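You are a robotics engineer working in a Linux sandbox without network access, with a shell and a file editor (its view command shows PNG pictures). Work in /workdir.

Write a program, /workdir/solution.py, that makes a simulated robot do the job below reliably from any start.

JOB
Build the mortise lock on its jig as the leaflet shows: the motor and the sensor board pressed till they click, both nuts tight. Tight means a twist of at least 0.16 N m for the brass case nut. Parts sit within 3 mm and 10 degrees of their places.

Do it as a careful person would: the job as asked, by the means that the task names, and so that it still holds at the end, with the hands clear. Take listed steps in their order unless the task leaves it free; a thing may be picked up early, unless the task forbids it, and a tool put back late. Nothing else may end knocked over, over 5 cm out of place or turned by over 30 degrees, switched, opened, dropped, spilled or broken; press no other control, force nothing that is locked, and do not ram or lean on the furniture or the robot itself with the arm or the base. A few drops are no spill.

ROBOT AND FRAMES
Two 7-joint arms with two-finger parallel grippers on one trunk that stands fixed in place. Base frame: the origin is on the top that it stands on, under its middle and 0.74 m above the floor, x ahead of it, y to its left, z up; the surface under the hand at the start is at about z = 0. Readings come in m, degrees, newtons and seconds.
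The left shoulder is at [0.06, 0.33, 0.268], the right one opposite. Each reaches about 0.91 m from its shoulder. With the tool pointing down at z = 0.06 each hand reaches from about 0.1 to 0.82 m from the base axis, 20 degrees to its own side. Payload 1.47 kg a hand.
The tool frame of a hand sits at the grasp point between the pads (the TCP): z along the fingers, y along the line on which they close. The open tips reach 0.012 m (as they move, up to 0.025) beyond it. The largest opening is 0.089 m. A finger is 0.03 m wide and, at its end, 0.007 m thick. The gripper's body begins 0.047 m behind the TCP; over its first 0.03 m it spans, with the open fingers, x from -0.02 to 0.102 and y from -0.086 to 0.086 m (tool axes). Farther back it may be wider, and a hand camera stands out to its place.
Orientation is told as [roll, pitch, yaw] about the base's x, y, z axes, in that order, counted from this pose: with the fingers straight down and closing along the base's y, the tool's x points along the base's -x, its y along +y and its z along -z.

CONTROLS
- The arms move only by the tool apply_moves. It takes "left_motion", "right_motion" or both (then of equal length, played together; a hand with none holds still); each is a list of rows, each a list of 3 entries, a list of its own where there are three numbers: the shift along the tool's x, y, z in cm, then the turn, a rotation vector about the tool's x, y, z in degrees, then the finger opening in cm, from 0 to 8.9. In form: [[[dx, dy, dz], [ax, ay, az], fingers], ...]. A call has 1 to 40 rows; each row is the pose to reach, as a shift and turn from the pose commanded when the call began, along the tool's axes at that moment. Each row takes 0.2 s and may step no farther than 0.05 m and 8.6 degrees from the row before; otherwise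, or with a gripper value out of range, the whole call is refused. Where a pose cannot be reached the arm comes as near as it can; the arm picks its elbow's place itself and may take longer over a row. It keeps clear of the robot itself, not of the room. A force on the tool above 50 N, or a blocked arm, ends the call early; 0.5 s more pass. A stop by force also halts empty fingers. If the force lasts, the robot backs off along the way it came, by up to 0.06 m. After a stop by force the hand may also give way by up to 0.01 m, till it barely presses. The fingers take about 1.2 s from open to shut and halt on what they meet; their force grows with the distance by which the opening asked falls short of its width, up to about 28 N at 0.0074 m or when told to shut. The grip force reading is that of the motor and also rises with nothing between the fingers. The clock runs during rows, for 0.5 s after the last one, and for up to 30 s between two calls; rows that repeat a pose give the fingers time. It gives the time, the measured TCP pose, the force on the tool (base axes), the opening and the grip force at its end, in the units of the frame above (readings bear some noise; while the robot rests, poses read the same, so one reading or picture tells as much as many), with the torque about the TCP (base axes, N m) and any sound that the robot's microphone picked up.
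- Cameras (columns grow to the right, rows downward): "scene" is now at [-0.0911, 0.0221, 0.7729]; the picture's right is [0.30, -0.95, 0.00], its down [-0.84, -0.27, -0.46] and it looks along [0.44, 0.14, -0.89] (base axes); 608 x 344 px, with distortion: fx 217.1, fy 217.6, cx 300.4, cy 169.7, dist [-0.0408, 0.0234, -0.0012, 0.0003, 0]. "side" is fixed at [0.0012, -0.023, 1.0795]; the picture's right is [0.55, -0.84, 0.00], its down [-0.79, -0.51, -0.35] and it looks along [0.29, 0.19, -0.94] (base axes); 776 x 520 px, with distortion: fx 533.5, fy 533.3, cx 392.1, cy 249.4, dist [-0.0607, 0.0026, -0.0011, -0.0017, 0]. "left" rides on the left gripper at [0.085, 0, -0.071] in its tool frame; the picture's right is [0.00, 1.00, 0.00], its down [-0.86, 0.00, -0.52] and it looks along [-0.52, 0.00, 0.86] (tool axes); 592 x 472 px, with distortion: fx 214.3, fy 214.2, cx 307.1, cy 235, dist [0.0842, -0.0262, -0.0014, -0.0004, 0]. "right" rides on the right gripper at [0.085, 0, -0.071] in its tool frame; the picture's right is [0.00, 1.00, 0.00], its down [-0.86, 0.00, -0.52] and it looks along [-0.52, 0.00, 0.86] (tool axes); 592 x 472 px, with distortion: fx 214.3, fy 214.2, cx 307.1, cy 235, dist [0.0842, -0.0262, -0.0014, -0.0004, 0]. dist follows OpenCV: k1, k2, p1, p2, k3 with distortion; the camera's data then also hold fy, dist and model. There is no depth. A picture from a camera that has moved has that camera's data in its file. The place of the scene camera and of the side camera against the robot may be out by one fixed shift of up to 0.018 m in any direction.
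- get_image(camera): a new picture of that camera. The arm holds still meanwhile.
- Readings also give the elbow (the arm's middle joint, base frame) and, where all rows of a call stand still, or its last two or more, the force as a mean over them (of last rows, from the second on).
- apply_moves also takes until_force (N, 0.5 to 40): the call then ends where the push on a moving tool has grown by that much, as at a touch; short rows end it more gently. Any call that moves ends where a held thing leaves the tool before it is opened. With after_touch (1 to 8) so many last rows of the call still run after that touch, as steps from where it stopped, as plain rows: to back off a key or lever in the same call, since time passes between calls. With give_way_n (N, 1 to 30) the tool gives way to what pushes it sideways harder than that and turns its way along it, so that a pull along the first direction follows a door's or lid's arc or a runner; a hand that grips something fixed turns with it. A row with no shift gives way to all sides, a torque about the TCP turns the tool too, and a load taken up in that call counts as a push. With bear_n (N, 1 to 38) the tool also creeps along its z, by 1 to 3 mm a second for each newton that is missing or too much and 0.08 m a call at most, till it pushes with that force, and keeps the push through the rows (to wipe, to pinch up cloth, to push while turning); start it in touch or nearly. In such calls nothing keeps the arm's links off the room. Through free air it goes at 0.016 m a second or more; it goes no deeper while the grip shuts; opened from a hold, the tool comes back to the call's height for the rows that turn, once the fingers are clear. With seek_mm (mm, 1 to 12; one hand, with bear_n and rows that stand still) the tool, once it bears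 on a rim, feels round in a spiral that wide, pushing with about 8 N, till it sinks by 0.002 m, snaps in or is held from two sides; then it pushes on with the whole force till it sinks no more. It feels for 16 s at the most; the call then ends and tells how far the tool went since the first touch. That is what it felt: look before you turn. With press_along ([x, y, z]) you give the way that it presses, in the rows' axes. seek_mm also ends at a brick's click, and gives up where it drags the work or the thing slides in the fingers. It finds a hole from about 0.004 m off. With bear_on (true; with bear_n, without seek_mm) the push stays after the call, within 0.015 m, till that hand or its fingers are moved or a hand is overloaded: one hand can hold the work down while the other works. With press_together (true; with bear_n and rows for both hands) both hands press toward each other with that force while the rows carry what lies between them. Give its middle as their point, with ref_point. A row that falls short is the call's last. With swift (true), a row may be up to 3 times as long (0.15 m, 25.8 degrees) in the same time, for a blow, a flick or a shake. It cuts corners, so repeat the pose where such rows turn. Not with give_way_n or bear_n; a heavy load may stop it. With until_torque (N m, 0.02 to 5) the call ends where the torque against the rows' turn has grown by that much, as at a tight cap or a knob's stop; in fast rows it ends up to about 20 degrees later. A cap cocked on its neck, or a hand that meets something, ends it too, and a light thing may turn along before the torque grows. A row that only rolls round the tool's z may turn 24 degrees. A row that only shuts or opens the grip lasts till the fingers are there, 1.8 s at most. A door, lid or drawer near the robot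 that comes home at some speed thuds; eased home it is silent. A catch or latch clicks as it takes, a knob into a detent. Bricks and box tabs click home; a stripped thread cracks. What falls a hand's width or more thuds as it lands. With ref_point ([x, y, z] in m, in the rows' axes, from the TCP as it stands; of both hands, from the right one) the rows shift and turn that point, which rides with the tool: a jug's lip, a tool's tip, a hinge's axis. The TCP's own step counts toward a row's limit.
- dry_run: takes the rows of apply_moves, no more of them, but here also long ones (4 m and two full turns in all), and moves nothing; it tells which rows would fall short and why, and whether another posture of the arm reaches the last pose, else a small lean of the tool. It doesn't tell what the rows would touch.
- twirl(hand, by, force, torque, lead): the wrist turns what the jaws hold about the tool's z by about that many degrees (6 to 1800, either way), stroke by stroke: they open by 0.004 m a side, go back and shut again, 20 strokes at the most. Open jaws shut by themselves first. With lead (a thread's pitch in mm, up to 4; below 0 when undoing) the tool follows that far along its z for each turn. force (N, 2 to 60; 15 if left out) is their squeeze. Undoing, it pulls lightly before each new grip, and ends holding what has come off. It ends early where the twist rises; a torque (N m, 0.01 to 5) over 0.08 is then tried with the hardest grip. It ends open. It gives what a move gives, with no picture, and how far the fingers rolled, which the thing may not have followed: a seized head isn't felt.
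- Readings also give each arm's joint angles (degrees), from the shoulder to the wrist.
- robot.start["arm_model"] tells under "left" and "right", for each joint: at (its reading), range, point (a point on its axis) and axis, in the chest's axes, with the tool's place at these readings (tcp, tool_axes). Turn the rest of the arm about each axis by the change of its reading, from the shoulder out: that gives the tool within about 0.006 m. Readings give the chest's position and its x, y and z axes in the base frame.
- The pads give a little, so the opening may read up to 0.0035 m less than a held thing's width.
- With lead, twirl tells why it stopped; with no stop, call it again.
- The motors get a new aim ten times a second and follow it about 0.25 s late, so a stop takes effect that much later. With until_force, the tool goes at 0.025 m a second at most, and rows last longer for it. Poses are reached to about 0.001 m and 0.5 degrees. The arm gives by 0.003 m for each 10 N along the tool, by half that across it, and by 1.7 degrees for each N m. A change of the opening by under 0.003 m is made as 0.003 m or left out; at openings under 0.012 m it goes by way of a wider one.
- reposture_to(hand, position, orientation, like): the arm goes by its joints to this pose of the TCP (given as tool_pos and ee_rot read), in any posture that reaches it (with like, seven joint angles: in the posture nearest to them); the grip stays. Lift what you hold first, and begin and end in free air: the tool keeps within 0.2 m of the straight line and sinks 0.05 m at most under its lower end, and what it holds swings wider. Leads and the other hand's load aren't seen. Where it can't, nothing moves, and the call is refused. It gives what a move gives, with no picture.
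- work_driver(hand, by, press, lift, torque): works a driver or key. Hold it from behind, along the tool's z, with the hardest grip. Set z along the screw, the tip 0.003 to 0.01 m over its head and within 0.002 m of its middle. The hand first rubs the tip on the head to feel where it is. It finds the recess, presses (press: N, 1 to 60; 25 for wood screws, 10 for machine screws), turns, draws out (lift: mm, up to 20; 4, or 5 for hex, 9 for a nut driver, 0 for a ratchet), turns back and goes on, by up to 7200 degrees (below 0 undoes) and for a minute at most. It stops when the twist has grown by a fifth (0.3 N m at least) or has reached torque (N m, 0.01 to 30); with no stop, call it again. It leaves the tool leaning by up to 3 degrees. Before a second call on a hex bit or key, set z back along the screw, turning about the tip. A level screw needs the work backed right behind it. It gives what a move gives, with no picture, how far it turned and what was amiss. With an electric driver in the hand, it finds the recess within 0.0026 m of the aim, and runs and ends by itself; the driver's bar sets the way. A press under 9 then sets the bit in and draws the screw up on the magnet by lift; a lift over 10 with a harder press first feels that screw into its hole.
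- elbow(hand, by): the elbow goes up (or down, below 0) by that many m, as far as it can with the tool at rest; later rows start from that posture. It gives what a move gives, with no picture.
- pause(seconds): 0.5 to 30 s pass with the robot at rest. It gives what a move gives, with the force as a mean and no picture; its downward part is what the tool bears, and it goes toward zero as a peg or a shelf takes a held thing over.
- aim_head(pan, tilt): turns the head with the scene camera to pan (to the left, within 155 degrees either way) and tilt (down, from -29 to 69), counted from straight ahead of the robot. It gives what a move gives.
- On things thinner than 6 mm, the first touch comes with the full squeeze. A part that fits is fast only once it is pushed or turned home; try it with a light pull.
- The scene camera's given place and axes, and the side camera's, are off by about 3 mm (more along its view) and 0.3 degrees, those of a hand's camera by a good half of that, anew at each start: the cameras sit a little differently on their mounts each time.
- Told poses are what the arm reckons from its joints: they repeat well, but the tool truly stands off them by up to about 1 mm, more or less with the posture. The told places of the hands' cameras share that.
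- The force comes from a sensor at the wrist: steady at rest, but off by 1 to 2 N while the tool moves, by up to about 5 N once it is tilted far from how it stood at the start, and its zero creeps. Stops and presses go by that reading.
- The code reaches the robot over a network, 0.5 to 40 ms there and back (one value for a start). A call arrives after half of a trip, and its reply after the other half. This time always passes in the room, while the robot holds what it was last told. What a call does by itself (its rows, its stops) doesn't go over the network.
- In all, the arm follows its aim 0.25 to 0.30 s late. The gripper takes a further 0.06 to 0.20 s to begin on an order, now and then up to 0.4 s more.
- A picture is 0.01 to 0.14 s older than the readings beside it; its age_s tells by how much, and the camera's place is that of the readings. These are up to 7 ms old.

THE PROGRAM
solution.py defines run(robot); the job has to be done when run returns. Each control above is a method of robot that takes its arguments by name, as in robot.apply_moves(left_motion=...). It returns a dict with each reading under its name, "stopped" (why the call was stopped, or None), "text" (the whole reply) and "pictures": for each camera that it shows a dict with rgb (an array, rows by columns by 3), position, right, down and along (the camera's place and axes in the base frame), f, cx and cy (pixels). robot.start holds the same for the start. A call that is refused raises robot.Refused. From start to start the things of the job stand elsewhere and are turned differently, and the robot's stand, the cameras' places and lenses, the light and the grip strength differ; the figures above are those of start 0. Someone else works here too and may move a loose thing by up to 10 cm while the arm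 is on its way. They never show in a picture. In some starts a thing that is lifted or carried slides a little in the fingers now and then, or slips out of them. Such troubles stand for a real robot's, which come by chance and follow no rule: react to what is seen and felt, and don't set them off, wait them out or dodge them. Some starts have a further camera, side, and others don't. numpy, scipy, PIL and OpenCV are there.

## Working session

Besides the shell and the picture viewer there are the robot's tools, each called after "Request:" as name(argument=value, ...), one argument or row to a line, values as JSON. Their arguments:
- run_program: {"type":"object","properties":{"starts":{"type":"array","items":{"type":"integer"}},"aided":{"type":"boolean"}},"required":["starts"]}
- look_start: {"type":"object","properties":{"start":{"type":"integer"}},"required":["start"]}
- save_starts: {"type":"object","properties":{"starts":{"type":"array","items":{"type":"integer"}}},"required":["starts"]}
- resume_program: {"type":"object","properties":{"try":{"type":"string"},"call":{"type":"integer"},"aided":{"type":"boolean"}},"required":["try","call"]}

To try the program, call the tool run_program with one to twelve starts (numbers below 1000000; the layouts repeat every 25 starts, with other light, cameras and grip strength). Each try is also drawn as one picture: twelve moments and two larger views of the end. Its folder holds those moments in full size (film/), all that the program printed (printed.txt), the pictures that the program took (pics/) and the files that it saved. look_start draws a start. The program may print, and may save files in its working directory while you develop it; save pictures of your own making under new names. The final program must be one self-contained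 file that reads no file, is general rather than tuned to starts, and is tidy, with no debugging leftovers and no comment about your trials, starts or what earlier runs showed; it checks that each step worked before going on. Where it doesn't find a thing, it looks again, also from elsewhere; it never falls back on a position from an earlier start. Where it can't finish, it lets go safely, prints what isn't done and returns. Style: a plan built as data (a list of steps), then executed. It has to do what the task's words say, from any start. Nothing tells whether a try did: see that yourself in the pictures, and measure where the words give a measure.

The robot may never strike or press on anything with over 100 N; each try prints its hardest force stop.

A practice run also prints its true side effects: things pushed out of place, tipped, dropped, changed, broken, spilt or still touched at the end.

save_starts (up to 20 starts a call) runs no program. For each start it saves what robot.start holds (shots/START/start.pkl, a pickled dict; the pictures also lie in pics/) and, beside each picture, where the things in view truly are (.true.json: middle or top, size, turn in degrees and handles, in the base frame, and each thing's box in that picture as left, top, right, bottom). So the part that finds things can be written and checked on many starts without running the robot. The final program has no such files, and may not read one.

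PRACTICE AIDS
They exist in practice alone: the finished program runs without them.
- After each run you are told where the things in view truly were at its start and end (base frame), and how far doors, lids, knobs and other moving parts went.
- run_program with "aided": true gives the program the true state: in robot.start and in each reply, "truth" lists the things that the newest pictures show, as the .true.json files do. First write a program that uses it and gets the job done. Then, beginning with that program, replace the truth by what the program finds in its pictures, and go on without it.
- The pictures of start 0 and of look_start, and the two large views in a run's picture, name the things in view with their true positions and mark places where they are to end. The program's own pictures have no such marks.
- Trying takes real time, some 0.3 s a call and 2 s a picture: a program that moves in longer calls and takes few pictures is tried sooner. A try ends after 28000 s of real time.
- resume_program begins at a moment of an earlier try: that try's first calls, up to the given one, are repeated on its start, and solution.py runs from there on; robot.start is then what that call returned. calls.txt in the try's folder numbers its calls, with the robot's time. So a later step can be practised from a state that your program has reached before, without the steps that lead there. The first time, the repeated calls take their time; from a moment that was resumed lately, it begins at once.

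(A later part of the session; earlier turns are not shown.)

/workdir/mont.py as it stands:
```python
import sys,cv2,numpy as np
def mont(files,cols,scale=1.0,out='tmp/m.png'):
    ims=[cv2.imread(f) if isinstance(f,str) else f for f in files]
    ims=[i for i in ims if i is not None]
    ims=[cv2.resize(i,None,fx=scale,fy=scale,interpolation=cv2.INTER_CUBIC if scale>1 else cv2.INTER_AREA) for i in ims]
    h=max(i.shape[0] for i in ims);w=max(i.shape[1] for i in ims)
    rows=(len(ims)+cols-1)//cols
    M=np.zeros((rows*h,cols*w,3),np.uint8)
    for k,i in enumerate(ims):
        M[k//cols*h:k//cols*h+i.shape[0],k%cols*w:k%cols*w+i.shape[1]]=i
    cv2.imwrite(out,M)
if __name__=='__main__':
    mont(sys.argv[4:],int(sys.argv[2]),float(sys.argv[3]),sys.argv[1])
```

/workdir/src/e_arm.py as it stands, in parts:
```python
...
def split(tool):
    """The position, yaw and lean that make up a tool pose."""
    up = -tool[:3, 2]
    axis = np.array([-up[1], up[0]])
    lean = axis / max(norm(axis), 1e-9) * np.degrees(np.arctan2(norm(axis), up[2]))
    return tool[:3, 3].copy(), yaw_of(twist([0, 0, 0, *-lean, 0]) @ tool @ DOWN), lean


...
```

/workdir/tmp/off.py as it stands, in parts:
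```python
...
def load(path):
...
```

```bash
cd /workdir && python - <<'EOF'
import glob, cv2, os, json
from mont import mont
fs = sorted(glob.glob('runs/059_start124/pics/*.png'), key=lambda f: int(os.path.basename(f).split('_')[0]))
n = lambda f: int(os.path.basename(f).split('_')[0])
for f in fs:
    if 1040 < n(f) < 1230:
        j = json.load(open(f[:-4] + '.json'))
        print(os.path.basename(f)[:-4], [round(1000 * x) for x in j.get('position', [])], end='; ')
sel = [f for f in fs if n(f) in (831, 835, 892, 896, 903, 907)]
ims = []
for f in sel:
    im = cv2.imread(f)[:400].copy(); cv2.putText(im, os.path.basename(f), (5, 15), 0, 0.6, (0, 255, 255)); ims.append(im)
mont(ims, 3, 0.8, 'tmp/m124.png')
EOF
sed -n 215,449p src/d_find.py
```

```text
1046_left [144, 804, 171]; 1050_left [253, 854, 171]; 1054_left [304, 744, 171]; 1057_left [203, 768, 172]; 1062_left [131, 863, 172]; 1066_left [35, 789, 172]; 1069_left [114, 799, 172]; 1073_left [220, 856, 173]; 1077_left [276, 750, 173]; 1080_left [250, 755, 173]; 1084_left [188, 857, 172]; 1088_left [85, 795, 172]; 1091_left [57, 790, 172]; 1095_left [156, 858, 172]; 1099_left [224, 760, 172]; 1103_left [189, 766, 172]; 1107_left [113, 859, 172]; 1111_left [19, 783, 172]; 1125_left [11, 782, 173]; 1129_left [102, 860, 172]; 1133_left [180, 768, 173]; 1137_left [175, 645, 290]; 1140_left [355, 752, 290]; 1144_left [475, 498, 291]; 1148_left [474, 389, 290]; 1152_left [331, 10, 290]; 1156_left [567, 194, 290]; 1160_left [576, 430, 290]; 1163_left [326, 516, 289]; 1166_left [373, 302, 290]; 1169_left [290, 99, 290]; 1174_right [235, 45, 293]; 1178_right [243, 79, 292]; 1181_right [414, -55, 291]; 1184_right [496, -231, 292]; 1188_right [544, -331, 292]; 1191_right [380, -275, 292]; 1194_right [284, -81, 291]; 1200_left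 [178, 809, 171]; 1204_left [290, 852, 172]; 1208_left [333, 740, 172]; 1211_left [281, 749, 171]; 1215_left [225, 855, 172]; 1219_left [118, 800, 172]; 1222_left [52, 788, 172]; 1227_left [150, 859, 171];     def righted(self, placement):
        """The most upright of the poses that look the same."""
        poses = placement @ self.twins
        return poses[(poses[:, 2, 2] - 0.1 * np.abs(poses[:, 2, 0])).argmax()]

    def rest_tilts(self):
        return np.array([tilt_of(self.righted(rest)) for rest in self.shape.rests])

    def lay(self, placement):
        """Takes a pose as its own; one that is about upright is taken as just that."""
        self.pose = self.righted(placement)
        if tilt_of(self.pose) < 7:
            x, y, z = apply(self.pose, self.shape.middle) - apply(pose(yaw=yaw_of(self.pose)), self.shape.middle)
            self.foot = z if z > 2.5 else 0.0
            self.pose = pose(x, y, self.foot, yaw_of(self.pose))

    def alike(self, one, other, distance, angle):
        """Tells whether two of its poses look the same, to within a distance and an angle."""
        turns = np.einsum('ij,nij->n', one[:3, :3], (other @ self.twins)[:, :3, :3])
        return (norm(apply(one, self.shape.middle) - apply(other, self.shape.middle)) < distance
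                and turns.max() > 1 + 2 * np.cos(np.radians(angle)))

    @property
    def stands(self):
        return self.pose is not None and tilt_of(self.pose) < 0.01 and abs(self.pose[2, 3] - self.foot) < 3

    def near(self, low, high):
        """Tells whether it may come within 50 mm of a box."""
        middle = apply(self.pose, self.shape.middle)
        half = np.abs(self.pose[:3, :3]) @ (self.shape.high - self.shape.middle)
        return np.maximum(low - middle - half, middle - half - high).max() < 50

    def clearance(self, points):
        return self.shape.clearance(apply(inv(self.pose), points), inv(self.pose)[:3, 2])


class Search:
    """Looks for things in one set of pictures."""

    def __init__(self, views):
        self.views, self.charts = views, {}

    def find(self, thing, others, hints=(), allowed=None):
        """The best fit of a thing that keeps clear of the others, at allowed points; hints are poses worth trying."""
        self.charts = {z: self.charts.get(z) or Chart(self.views, z) for z in np.add(thing.levels, thing.foot)}
        charts, shape, best = list(self.charts.values()), thing.shape, Fit()
        prior, reach = ([10, 10, 0, 0, 0, 4], 12) if thing.large else ([4, 4, 0, 0, 0, 8 if thing.period else 0], 6)
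        candidates = self._candidates(charts, thing, charts[0].taken(others), allowed)
        top = max((score for score, _ in candidates), default=0.0)
        for score, guess in [(max(top, 0.5), upright(hint)) for hint in hints] + candidates:
            guess[2, 3] = thing.foot
            views = clearest(self.views, shape, guess, 6 if thing.large else 3)
            if not views:
                continue
            fit = fit_pose(shape, views, guess, prior, reach)
            fit = fit_pose(shape, views, fit.pose, prior, reach / 2 + 1)
            middle = apply(fit.pose, [[*shape.middle[:2], shape.high[2] / 2]])
            colour = colour_match(views, shape, fit.pose) if not thing.tall else 1.0
            trace('candidate', thing.name, score, fit.match, colour, untwist(fit.pose))
            fit.worth = score * colour * fit.match ** 2
            if fit.worth > best.worth and min(other.clearance(middle)[0] for other in others) > 0:
                best = fit
        return best if best.worth > (0.01 if thing.large else 0.035) else Fit()

    @staticmethod
    def _candidates(charts, thing, taken, allowed):
        """The places and turns at which a thing's stencil best fits the charts."""
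        (groups, ring), chart = stencil(thing.shape), charts[0]
        unknown = taken | (chart.weight == 0)
        inside = {c: np.min([np.where(k.weight > 0, k.layer(c), chart.layer(c)) * (1 - 0.8 * k.layer('mat', True))
                             for k in charts], 0) for c in groups}
        key = min(groups, key=lambda c: inside[c].sum())
        around = np.max([chart.layer(g, True) for g in thing.ground], 0) if thing.ground else 1 - inside[key]
        anchor = groups[key][norm(groups[key] - groups[key].mean(0), axis=1).argmin(), :2]
        radius = norm(thing.shape.points[:, :2] - anchor, axis=1).max()
        stride, margin = int(1 + radius / 45), int((radius + 40) / chart.CELL)
        free = chart.table & ~taken
        likely = ndimage.maximum_filter((inside[key] > 0.25) & free, int(radius / 2) if thing.large else 1) & free
        seeds = np.argwhere(likely[::stride, ::stride]) * stride
        if allowed and len(seeds):
            seeds = seeds[allowed(chart.corner + chart.CELL * seeds)]
        if not len(seeds):
            return []

        def evidence(fit, doubt, blind):
            fit = np.pad(np.where(unknown, blind, fit), margin, constant_values=blind)
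            return np.log(doubt + (1 - doubt) * fit).astype(np.float32).ravel()

        tests = [(points, evidence(inside[c], 0.08, 0.3) / len(groups)) for c, points in groups.items()]
        tests.append((ring, evidence(around, 0.15, 0.6)))
        pitch = np.array([chart.size[1] + 2 * margin, 1])
        start, xy, period = (seeds + margin) @ pitch, chart.corner + chart.CELL * seeds, max(thing.period, 1)
        spacing = 15 if radius < 20 else 10 if radius < 60 else 5
        yaws = np.arange(-120, -59, 3) if thing.tall else np.arange(0, period, spacing)
        scores, found = np.ones((len(yaws), len(seeds))), []
        for row, yaw in zip(scores, yaws):
            for points, layer in tests:
                steps = np.round((points[:, :2] - anchor) @ pose(yaw=yaw)[:2, :2].T / chart.CELL).astype(int)
                row *= np.exp(layer[start[:, None] + steps @ pitch].mean(1))
        while len(found) < 6 and scores.max() > max([0.1] + [0.55 * score for score, _ in found]):
            i, j = np.unravel_index(scores.argmax(), scores.shape)
            found.append((scores[i, j], pose(*xy[j], 0, yaws[i]) @ pose(*-anchor)))
            alike = np.abs(wrap(yaws - yaws[i], period)) < 40
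            scores[np.ix_(alike, norm(xy - xy[j], axis=1) < max(10, radius / 2))] = 0
        return found


class Traces:
    """What some pictures show of a part that may lie anywhere and any way up."""

    def __init__(self, views, part, others, hints=()):
        self.views, self.part, self.others, self.random = views, part, others, np.random.default_rng(0)
        self.hints = hints              # poses in which the part may well rest
        points, normals, colours = part.shape.facets
        chosen = self.random.permutation(np.flatnonzero(colours != 'green'))[:150]
        self.samples, self.normals = points[chosen], normals[chosen]
        self.odds = [self._odds(view, set(colours[chosen])) for view in views]

    def _odds(self, view, colours):
        """Log odds, pixel by pixel, that a picture shows the part and not what is known to be there."""
        clear = {}
        for thing in self.others:
            for piece in thing.shape.pieces:
                if piece.colour and not thing.tall:
                    cover_up(view, clear.setdefault(piece.colour, view.free.copy()), [piece], thing.pose, 1)
        usual = {colour: colour_image(view, colour) * (1 - mask) for colour, mask in clear.items()}
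        if 'grey' in usual:
            usual['grey'] *= same_hue(view, usual['grey'] * view.free > 0.5)
        usual = np.max([colour_image(view, 'mat'), *usual.values()], 0)
        own = np.max([colour_image(view, colour) for colour in colours], 0)
        return cv2.blur(np.log((0.3 + 0.7 * own) / (0.15 + 0.85 * usual)) * view.free, (3, 3))

    def odds_at(self, points, normals=None):
        """The mean odds, over the pictures, of a table of points; with normals, each counts by the area it shows."""
        total, weights = np.zeros(points.shape[:-1]), 0.5
        for view, odds in zip(self.views, self.odds):
            uv, rays = view.pixels(points), view.pose[:3, 3] - points
            distance = norm(rays, axis=-1)
            shown = 1 if normals is None else 4 * np.maximum((rays * normals).sum(-1), 0) / distance
            weight = view.look_up(view.free, uv) * (250 / distance) ** 2
            total, weights = total + weight * shown * view.look_up(odds, uv), weights + weight
        return total / weights

    def clearance(self, points):
        return np.min([thing.clearance(points) for thing in self.others if not thing.tall], 0)

    def places(self, spots, count):
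        """The likeliest places around some spots on the table."""
        x, y = (np.arange(a - 30, b + 30, 4.0) for a, b in zip(spots.min(0), spots.max(0)))
        grid = np.stack(np.meshgrid(x, y, np.arange(4.0, 56, 6), indexing='ij'), -1)
        inside = KDTree(spots).query(grid[:, :, 0, :2])[0] < 30
        odds = self.odds_at(grid.reshape(len(x), -1, 3)).reshape(grid.shape[:3]) * inside[..., None]
        size = np.sort(self.part.shape.high - self.part.shape.low)[1]
        gaps = self.clearance(grid[odds > 0])
        odds[odds > 0] *= (gaps > -3) & (np.minimum(gaps, grid[odds > 0, 2]) < 12 + size / 2)
        odds, places = ndimage.gaussian_filter(odds, (size / 16, size / 16, 0.5)), []
        while len(places) < count and odds.max() > 0.15:
            places.append(grid[np.unravel_index(odds.argmax(), odds.shape)])
            odds[norm(grid[:, :, 0, :2] - places[-1][:2], axis=2) < 12 + size] = 0
        return places

    def score(self, poses):
        """How well each of many poses covers the part's traces, and keeps above the table."""
        turns = poses[:, :3, :3].transpose(0, 2, 1)
        points = self.samples @ turns + poses[:, None, :3, 3]
        return self.odds_at(points, self.normals @ turns).mean(1) + 0.2 * np.minimum(points[..., 2].min(1) + 1, 0)

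    def _stir(self, poses, sizes):
        """Poses shifted and turned at random."""
        moved, middles = poses.copy(), poses[:, :3, :3] @ self.part.shape.middle
        steps = self.random.normal(0, sizes, (len(poses), 6))
        spins = Rotation.from_rotvec(steps[:, 3:], degrees=True)
        moved[:, :3, :3] = spins.as_matrix() @ poses[:, :3, :3]
        moved[:, :3, 3] += middles - spins.apply(middles) + steps[:, :3]
        return moved

    def _guesses(self, place, rests, freedom):
        """Unlike poses that cover the traces around a place, starting from rests on the table."""
        freedom = np.array(freedom)
        poses = self._stir(rests[self.random.integers(len(rests), size=200)], freedom * [0, 0, 0, 25, 25, 0])
        poses = self._stir(poses, [0, 0, 0, 0, 0, 1000])
        spots = self.samples[self.random.integers(len(self.samples), size=len(poses))]
        poses[:, :3, 3] += (place - np.einsum('nij,nj->ni', poses[:, :3, :3], spots) - poses[:, :3, 3]) * freedom[:3]
        scores = self.score(poses)
        for size in np.geomspace(6, 0.6, 45):
            moved = self._stir(poses, size * freedom * [1, 1, 1, 2.5, 2.5, 2.5])
            gains = self.score(moved) - scores
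            poses[gains > 0], scores = moved[gains > 0], scores + np.maximum(gains, 0)
            best = np.argsort(-scores)[:int(len(poses) * 0.98)]
            poses, scores = poses[best], scores[best]
        guesses = []
        for T in poses:
            if len(guesses) < 6 and not any(self.part.alike(T, G, 6, 25) for G in guesses):
                guesses.append(T)
        return guesses

    def _support(self, placement):
        """How likely the part is to stay in a pose: it must touch something, and alone it lies low and steady."""
        shape, points = self.part.shape, apply(placement, self.part.shape.facets[0])
        gaps, low = self.clearance(points), points[:, 2].min()
        steady = (shape.rests[:, 2, :3] @ placement[2, :3]).max() > np.cos(np.radians(10))
        alone = np.exp(-(low / 4) ** 2) * (1 if steady else 0.5)
        propped = 0.9 * np.exp(-(max(gaps.min(), 0) / 4) ** 2 - (min(low, 0) / 4) ** 2)
        lowest = (shape.rests[:, 2] @ [*shape.centre, 1]).min() / (apply(placement, shape.centre)[2] - low)
        known = any(self.part.alike(placement, hint, 3, 8) for hint in self.hints)
        return max(max(alone, propped) * (gaps > -2.5).mean() ** 3 * lowest ** 0.15, 0.8 * known)

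    def _settle(self, guess, freedom=(1,) * 6):
        """The fit of the part's edges near a guess, with its worth."""
        shape, fit = self.part.shape, Fit(pose=guess)
        for reach in (6, 4):
            prior = np.maximum(freedom, 0.2) * reach / [2, 2, 2, 0.6, 0.6, 0.6]
            fit = fit_pose(shape, self.views, fit.pose, prior, reach)
        scale = np.mean([v.focal[0] / norm(apply(fit.pose, shape.middle) - v.pose[:3, 3]) for v in self.views])
        shown = fit.length / (scale * len(self.views) * 2 * (shape.high - shape.low).sum())
        score, colour = self.score(fit.pose[None])[0], tint(self.views, shape, fit.pose)
        fit.worth = (max(fit.match - 0.15, 0) * self._support(fit.pose)
                     * np.sqrt(shown * np.sqrt(colour) * np.clip(0.5 + 0.4 * score, 0, None)))
        trace('guess', self.part, fit, score, colour, shown, self._support(fit.pose))
        return fit

    def locate(self, spots):
        """The best fit of the part around some spots; large parts stay right way up."""
        shape = self.part.shape
        rests, fits = shape.rests, [self._settle(hint) for hint in self.hints]
        for place in self.places(spots, 3):
            for some, freedom in ((rests[:1], (1, 1, 0, 0, 0, 1)), (rests[1:], (1, 1, 0, 0, 0, 1)),
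                                  (rests[:1], (1, 1, 1, 0, 0, 1)), (rests[:1], (1,) * 6), (rests, (1,) * 6)):
                fits += [self._settle(guess, freedom) for guess in self._guesses(place, some, freedom)]
        for fit in sorted(fits, key=lambda fit: -fit.worth)[:3]:
            flips = [fit.pose @ about(np.r_[shape.middle[:2], shape.centre[2]], turn) for turn in 180 * np.eye(6)[3:]]
            fits += map(self._settle, [*flips, *self._stir(np.array([fit.pose] * 5), [1.5, 1.5, 1.5, 9, 9, 9])])
        fits = [fit for fit in fits if not self.part.large or tilt_of(fit.pose) < 60]
        return max(fits, key=lambda fit: fit.worth, default=Fit())
```

View /workdir/tmp/m124.png

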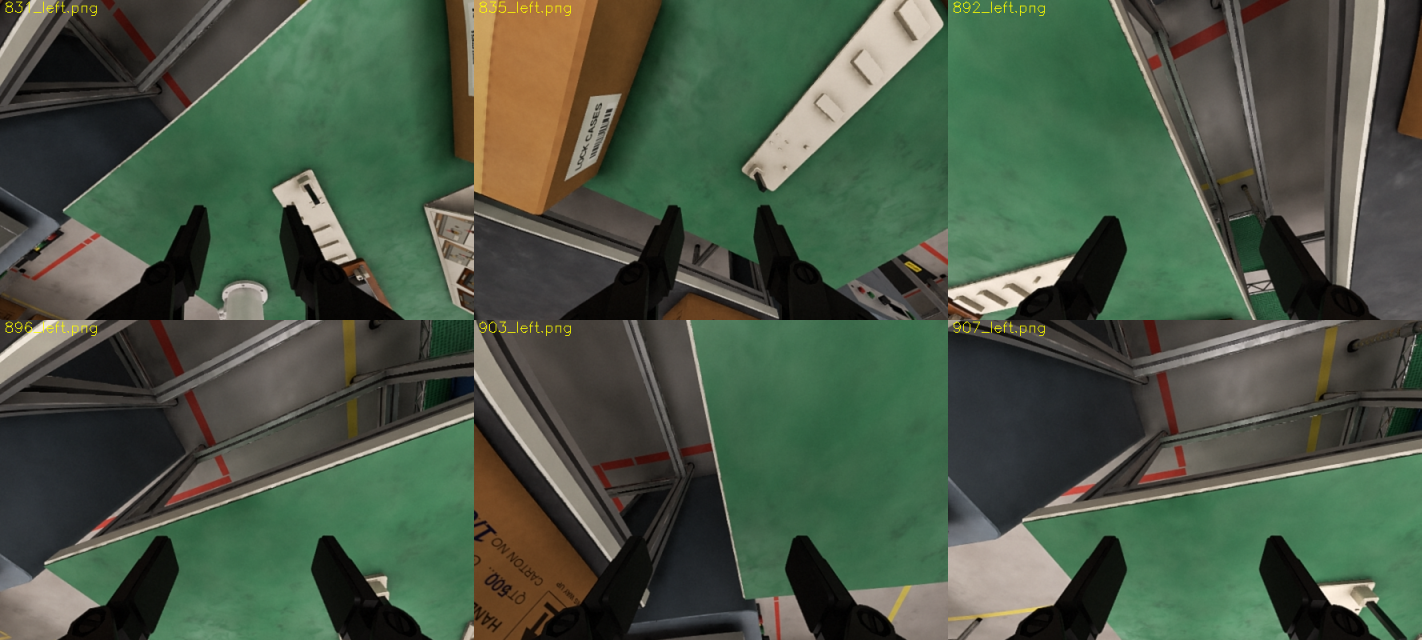

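```bash
cd /workdir; ls; wc -l src/*; cmp solution.py tmp/final_058.py && echo same
```

```text
base.py
bs.sh
build.py
cal0.py
camlib.py
colstat.py
crops.py
det0.py
det1.py
det2.py
dev.py
exp
fit2.py
fit3.py
fitjig.py
fitjig2.py
fitparts.py
lay.py
lay2.py
leaf.py
mont.py
pics
py.sh
reach1.py
reach2.py
runs
rv.py
shots
slides.py
sm.sh
solution.py
src
start0
surv.py
tmp
tr.sh
view.py
   223 src/a_geom.py
   150 src/b_edges.py
   114 src/c_models.py
   449 src/d_find.py
   249 src/e_arm.py
   149 src/f_plan.py
   268 src/g_bench.py
   508 src/h_job.py
  2110 total
same
```

```bash
cd /workdir; cat src/g_*.py
```

```text
# ---------------------------------------------------------------- what is where, and how to get there

class Bench:
    """Both arms and all that is known about the table."""

    def __init__(self, robot):
        self.robot = robot
        self.arms = [Arm(robot, side) for side in ('right', 'left')]
        self.fixed = [Thing('column', pose=pose(*arm.base), tall=True) for arm in self.arms]
        self.fixed.append(Thing('pole', pose=pose(), tall=True))
        self.things = inventory()
        self.jig, self.tray = self.things[:2]
        self.fitted = {}                # the parts in the lock, with their poses in the jig's frame
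        self.table = None               # points within reach, each with the radius of bare mat around it
        self.edges = np.zeros((0, 3))   # the lines that bound the mat
        self.sweeps = 0
        self.working = None             # the arm that is over the table

    def known(self, *apart):
        return [t for t in self.fixed + self.things if t.pose is not None and t not in apart]

    def room(self, tools, opening, apart=None, arm=None):
        """The least gap between the things and a hand, with the arm's load, over some tool poses."""
        hand, held = hand_skin(opening), arm and arm.held
        if held:
            hand = np.r_[hand, level(apply(arm.hold, skin_of(held.shape)), 0)]
        points = np.concatenate([apply(T, hand[:, :3]) for T in tools])
        margins = np.tile(hand[:, 3], len(tools))
        gaps = [(points[:, 2] - margins).min() + 2]
        for tall, near in ((True, slice(None)), (False, points[:, 2] < 130)):
            some, needs = points[near], margins[near] + 2 * tall
            low, high = some.min(0, initial=np.inf), some.max(0, initial=-np.inf)
            gaps += [(thing.clearance(some) - needs).min() for thing in self.known(apart, held)
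                     if thing.tall == tall and thing.near(low, high)]
        return min(gaps)

    def lifted(self, arm, tool, rise=0.0, gap=6.0, openings=()):
        """The tool lifted by at least the rise, until it is as free as it gets, also at other openings."""
        goals, gaps = [aloft(tool, tool[2, 3] + rise + more) for more in range(0, 300, 8)], []
        for goal in goals:
            gaps.append(min(self.room([goal], opening, arm=arm) for opening in (arm.span, *openings)))
            if gaps[-1] > gap:
                return goal
        return goals[np.argmax(np.array(gaps) > max(gaps) - 2)]

    def draw_back(self, arm, rise, opening):
        """Takes an empty hand into free air and sets its fingers there."""
        tool = self.lifted(arm, arm.aim, rise, openings=((arm.span + opening) / 2, opening))
        if tool[2, 3] > arm.aim[2, 3] + 1:
            arm.go(tool, step=15)
        arm.set_gap(opening)

    def paths(self, arm, start, goal):
        """Free ways from one free pose to another: the lowest first, then those by way of open air."""
        enough = min(8.0, self.room([start], arm.span, arm=arm) - 1, max(self.room([goal], arm.span, arm=arm) - 1, 0))
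        bearing = (arm.polar(start[:3, 3])[1] + arm.polar(goal[:3, 3])[1]) / 2
        for detour, height in itertools.product((False, True), (0, 90, 110, 140, 180, 230, 300)):
            via = [hand_pose(*arm.at(330, bearing), max(height, 180), bearing + 180)] * detour
            first, last = ([pose(z=height - T[2, 3]) @ T] * int(height > T[2, 3] + 1) for T in (start, goal))
            stops = first + via + last + [goal]
            poses = [T for a, b in zip([start] + stops, stops) for T in arm.route(a, b, 16, 10)]
            if self.room(poses, arm.span, arm=arm) > enough:
                yield stops

    def travel(self, arm, goal):
        self.take_turn(arm)
        before = arm.wrist(arm.aim)
        stops = next((stops for stops in self.paths(arm, arm.aim, goal) if arm.reaches(stops)), None)
        if stops is None:
            arm.shortfalls.append(goal)
            raise NoWay(f'there is no free way for the {arm.side} hand')
        arm.go(*stops)
        if abs(arm.wrist(goal) - before) > 40:
            arm.lift_elbow()

    def take_turn(self, arm):
        """Parks the other arm, so that only one is over the table."""
        if self.working not in (None, arm):
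            self.unwind(self.working)
            self.travel(self.working, PARKED[self.working.side])
        self.working = arm

    def unwind(self, arm):
        """Takes an arm that is wound up into open air, and gives it its plain posture there."""
        if arm.wound_up:
            with contextlib.suppress(NoWay):
                self.travel(arm, arm.home)
            lifts = (aloft(arm.aim, height) for height in (320, 260, 200))
            if goal := next(([T] for T in lifts if self.room([T], arm.span) > 20 and arm.reaches([T])), None):
                arm.go(*goal)
                arm.reposture()

    def look(self, arm, tool=None):
        """A picture of the table from a pose, or from where the hand is."""
        if tool is not None:
            self.travel(arm, tool)
        view = arm.picture()
        view.free[(view.ground() @ self.edges[:, :2].T + self.edges[:, 2] > 10).any(2)] = 0
        for thing in self.known():
            if thing.tall:
                cover_up(view, view.free, thing.shape.solids, thing.pose, 2)
        return view

    def glance(self, arm, tools):
        """Pictures from some poses, or from free ones over them or nearer the jig, as far as the arm gets there."""
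        views = []
        for tool in tools:
            inward = np.array([300.0, 170.0]) - tool[:2, 3]
            shifts = (0,) if self.room([tool], arm.span, arm=arm) > 6 else (0, 40, 80)
            options = [self.lifted(arm, pose(*inward * shift / (norm(inward) + 1)) @ tool) for shift in shifts]
            with contextlib.suppress(NoWay):
                views.append(self.look(arm, min(options, key=lambda T: norm((T - tool)[:3, 3])
                                                + 500 * (self.room([T], arm.span, arm=arm) < 3))))
        return views

    def look_round(self, arm, point):
        """Close pictures of a point from three sides."""
        self.take_turn(arm)
        self.draw_back(arm, 0, WIDEST)
        distance, bearing = arm.polar(point)
        yaws = (270, 180, 90) if arm.wrist(arm.aim) > 180 else (90, 180, 270)
        spot = arm.at(np.clip(distance, 230, 680), bearing)
        return self.glance(arm, [hand_pose(*spot, 102, bearing + yaw) for yaw in yaws])

    def sweep(self):
        """Pictures of the whole table, each time from another height."""
        height, self.sweeps = LOOKOUTS[self.sweeps % len(LOOKOUTS)], self.sweeps + 1
        return [view for arm in sorted(self.arms, key=lambda arm: arm is not self.working)
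                for view in self.glance(arm, [hand_pose(*arm.at(distance, bearing), height, bearing + yaw)
                                              for distance, bearing, yaw in STATIONS[arm.side]])]

    def within_reach(self, points):
        reach = cdist(points, list(COLUMNS.values())).min(1)
        clear = np.min([thing.clearance(level(points, 1.0)) for thing in self.known() if thing.tall], 0) > 0
        return clear & (reach < 780) & (points[:, 0] > 0)

    def over_tray(self, points):
        return self.tray.clearance(level(points, 4.0)) < 10

    def find(self, thing, search):
        hints, allowed = [] if thing.pose is None else [thing.pose], None if thing.large else self.within_reach
        if thing.stand and thing.pose is None and self.tray.pose is not None:
            hints = [self.tray.pose @ pose(yaw=turn) @ pose(*SOCKET) for turn in (0, 180) if thing.name == 'bar']
            allowed = self.over_tray
        return search.find(thing, self.known(thing), hints, allowed)

    def find_all(self, things, search):
        """Finds upright things; where several fit at one place, the best fit takes it and the rest search again."""
        fits = {thing: self.find(thing, search) for thing in things}
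        while fits:
            thing = max(fits, key=lambda thing: fits[thing].worth)
            fit = fits.pop(thing)
            trace('found', thing, fit)
            if fit.worth:
                thing.pose = fit.pose
                for other, rival in fits.items():
                    if rival.worth and thing.clearance(apply(rival.pose, [other.shape.middle]))[0] < 8:
                        fits[other] = self.find(other, search)

    def survey(self):
        """Looks over the whole table, calibrates both cameras on the jig and finds everything."""
        for arm in self.arms[::-1]:
            arm.go(pose(z=20) @ arm.aim)
        self.arms[1].go(PARKED['left'])
        views, large = [], [thing for thing in self.things if thing.large]
        for _ in LOOKOUTS:
            views += self.sweep()
            search = Search(views)
            for thing in large:
                self.find_all([thing], search)
            for arm in sorted(self.arms, key=lambda arm: arm is not self.working):
                if self.jig.pose is not None:
                    self.calibrate(arm)
            if all(arm.calibrated for arm in self.arms) and all(thing.pose is not None for thing in large):
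                break
        if not all(arm.calibrated for arm in self.arms):
            raise Setback('the jig is not to be seen')
        for view in views:
            view.pose = view.told @ view.arm.mount
        search = Search(views)
        for thing in large[1:]:
            self.find_all([thing], search)
        self.find_all([thing for thing in self.things if not thing.large], search)
        self.fixed += [Thing(t.stand, pose=pose(z=-t.foot) @ t.pose) for t in self.known() if t.stand]
        spots = Chart(views, 0).spots()
        self.edges = ConvexHull(spots[:, :2]).equations
        reach = cdist(spots[:, :2], list(COLUMNS.values())).min(1)
        free = np.min([t.clearance(level(spots[:, :2], 1.0)) for t in self.known() if t.tall], 0) > 20
        self.table = spots[free & (reach > 150) & (reach < 760) & (spots[:, 0] > 110)]

    def calibrate(self, arm):
        """Finds how the camera sits on the hand from pictures of the jig, if they show it well."""
        views = self.look_round(arm, self.jig.pose[:3, 3])
        cameras, fit = [inv(v.told) @ self.jig.pose for v in views], Fit()
        for reach in (10, 6, 3) if len(views) > 1 else ():
            fit = fit_edges(self.jig.shape, views, lambda x: [twist(x[6:]) @ C @ twist(x[:6]) for C in cameras],
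                            [3, 3, 0.01, 0.05, 0.05, 1, 2, 2, 2, 0.25, 0.25, 0.25], reach, start=fit.x)
        if fit.match > 0.35:
            trace('calibrated', arm, fit, self.jig.pose @ twist(fit.x[:6]))
            arm.mount, arm.calibrated = inv(twist(fit.x[6:])), True
            self.jig.pose = self.jig.pose @ pose(*fit.x[:2], 0, fit.x[5])

    def see(self, part, views):
        """Measures an upright part in close pictures; tells whether it lies about as it was thought to."""
        before, found, guesses = part.pose, self.find(part, Search(views)), []
        if found.worth:
            turn = yaw_of(inv(before) @ found.pose)
            turn -= wrap(turn, part.period) if part.period else 0
            guesses = [found.pose @ pose(yaw=flip - turn) for flip in (0, 180)[:1 + ('tumbler' in part.name)]]
        prior = [2, 2, 0, 0, 0, 4 if part.period else 0]
        fit = max((fit_pose(part.shape, views, T, prior, 5) for T in guesses), key=lambda f: f.match, default=Fit())
        trace('see', part, views, fit)
        if fit.match < 0.3 or max(tint([view], part.shape, fit.pose) for view in views) < 0.3:
            part.lose()
            return False
        part.pose = pose(*fit.pose[:2, 3], part.foot, yaw_of(fit.pose))
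        return part.alike(before, part.pose, 4, 13)

    def examine(self, part, place, hints):
        """The best fit of a part in close pictures of a place; a trace far from their middle is followed."""
        fit, others = Fit(), self.known(part)
        for _ in range(2):
            arm = min(self.arms, key=lambda arm: arm.polar(place)[0] + 150 * (arm is not self.working))
            if not (views := self.look_round(arm, place)):
                break
            spots = np.r_[[place[:2]], self.table[norm(self.table[:, :2] - place[:2], axis=1) < 140, :2]]
            standing = Search(views).find(part, others).pose
            fit = Traces(views, part, others, [T for T in (*hints, standing) if T is not None]).locate(spots)
            trace('examined', part, place, fit)
            if fit.worth < 0.15 or norm((apply(fit.pose, part.shape.middle) - place)[:2]) < 70:
                break
            place = apply(fit.pose, part.shape.middle)
        return fit

    def haunts(self, part):
        """Where a lost part may be, and what fit is good enough there: its last place, then the whole table."""
        if part.last is not None:
            yield apply(part.last, part.shape.middle), 0.22
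        for place in Traces(self.sweep(), part, self.known(part)).places(self.table[:, :2], 5):
            yield place, 0.33

    def hunt(self, part, seat):
        """Searches for a lost part, which may lie any way up or in its seat."""
        best = Fit()
        for place, enough in self.haunts(part):
            best = max(best, self.examine(part, place, (seat, part.last)), key=lambda fit: fit.worth)
            if best.worth > enough:
                break
        if best.worth < 0.2:
            raise Setback(f'the {part.name} is not to be seen')
        part.lay(best.pose)

    def see_jig(self, views):
        """Measures the jig in close pictures, with what is fitted or held as cover."""
        masks = [view.free.copy() for view in views]
        for view, mask in zip(views, masks):
            if view.arm.held:
                cover_up(view, mask, view.arm.held.shape.solids, view.tool @ view.arm.hold, 3)
        shape = self.jig.shape.behind(np.eye(4), [(part.shape, T) for part, T in self.fitted.items()])
        fit = fit_pose(shape, views, self.jig.pose, [2, 2, 0.1, 0.15, 0.15, 0.5], 6, masks)
        trace('jig', shape, views, fit)
        if fit.match < 0.3:
            raise Setback('the jig does not look as it should')
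        self.jig.pose = pose(*fit.pose[:2, 3], FLOOR, yaw_of(fit.pose))
        for part, T in self.fitted.items():
            part.pose = self.jig.pose @ T
```

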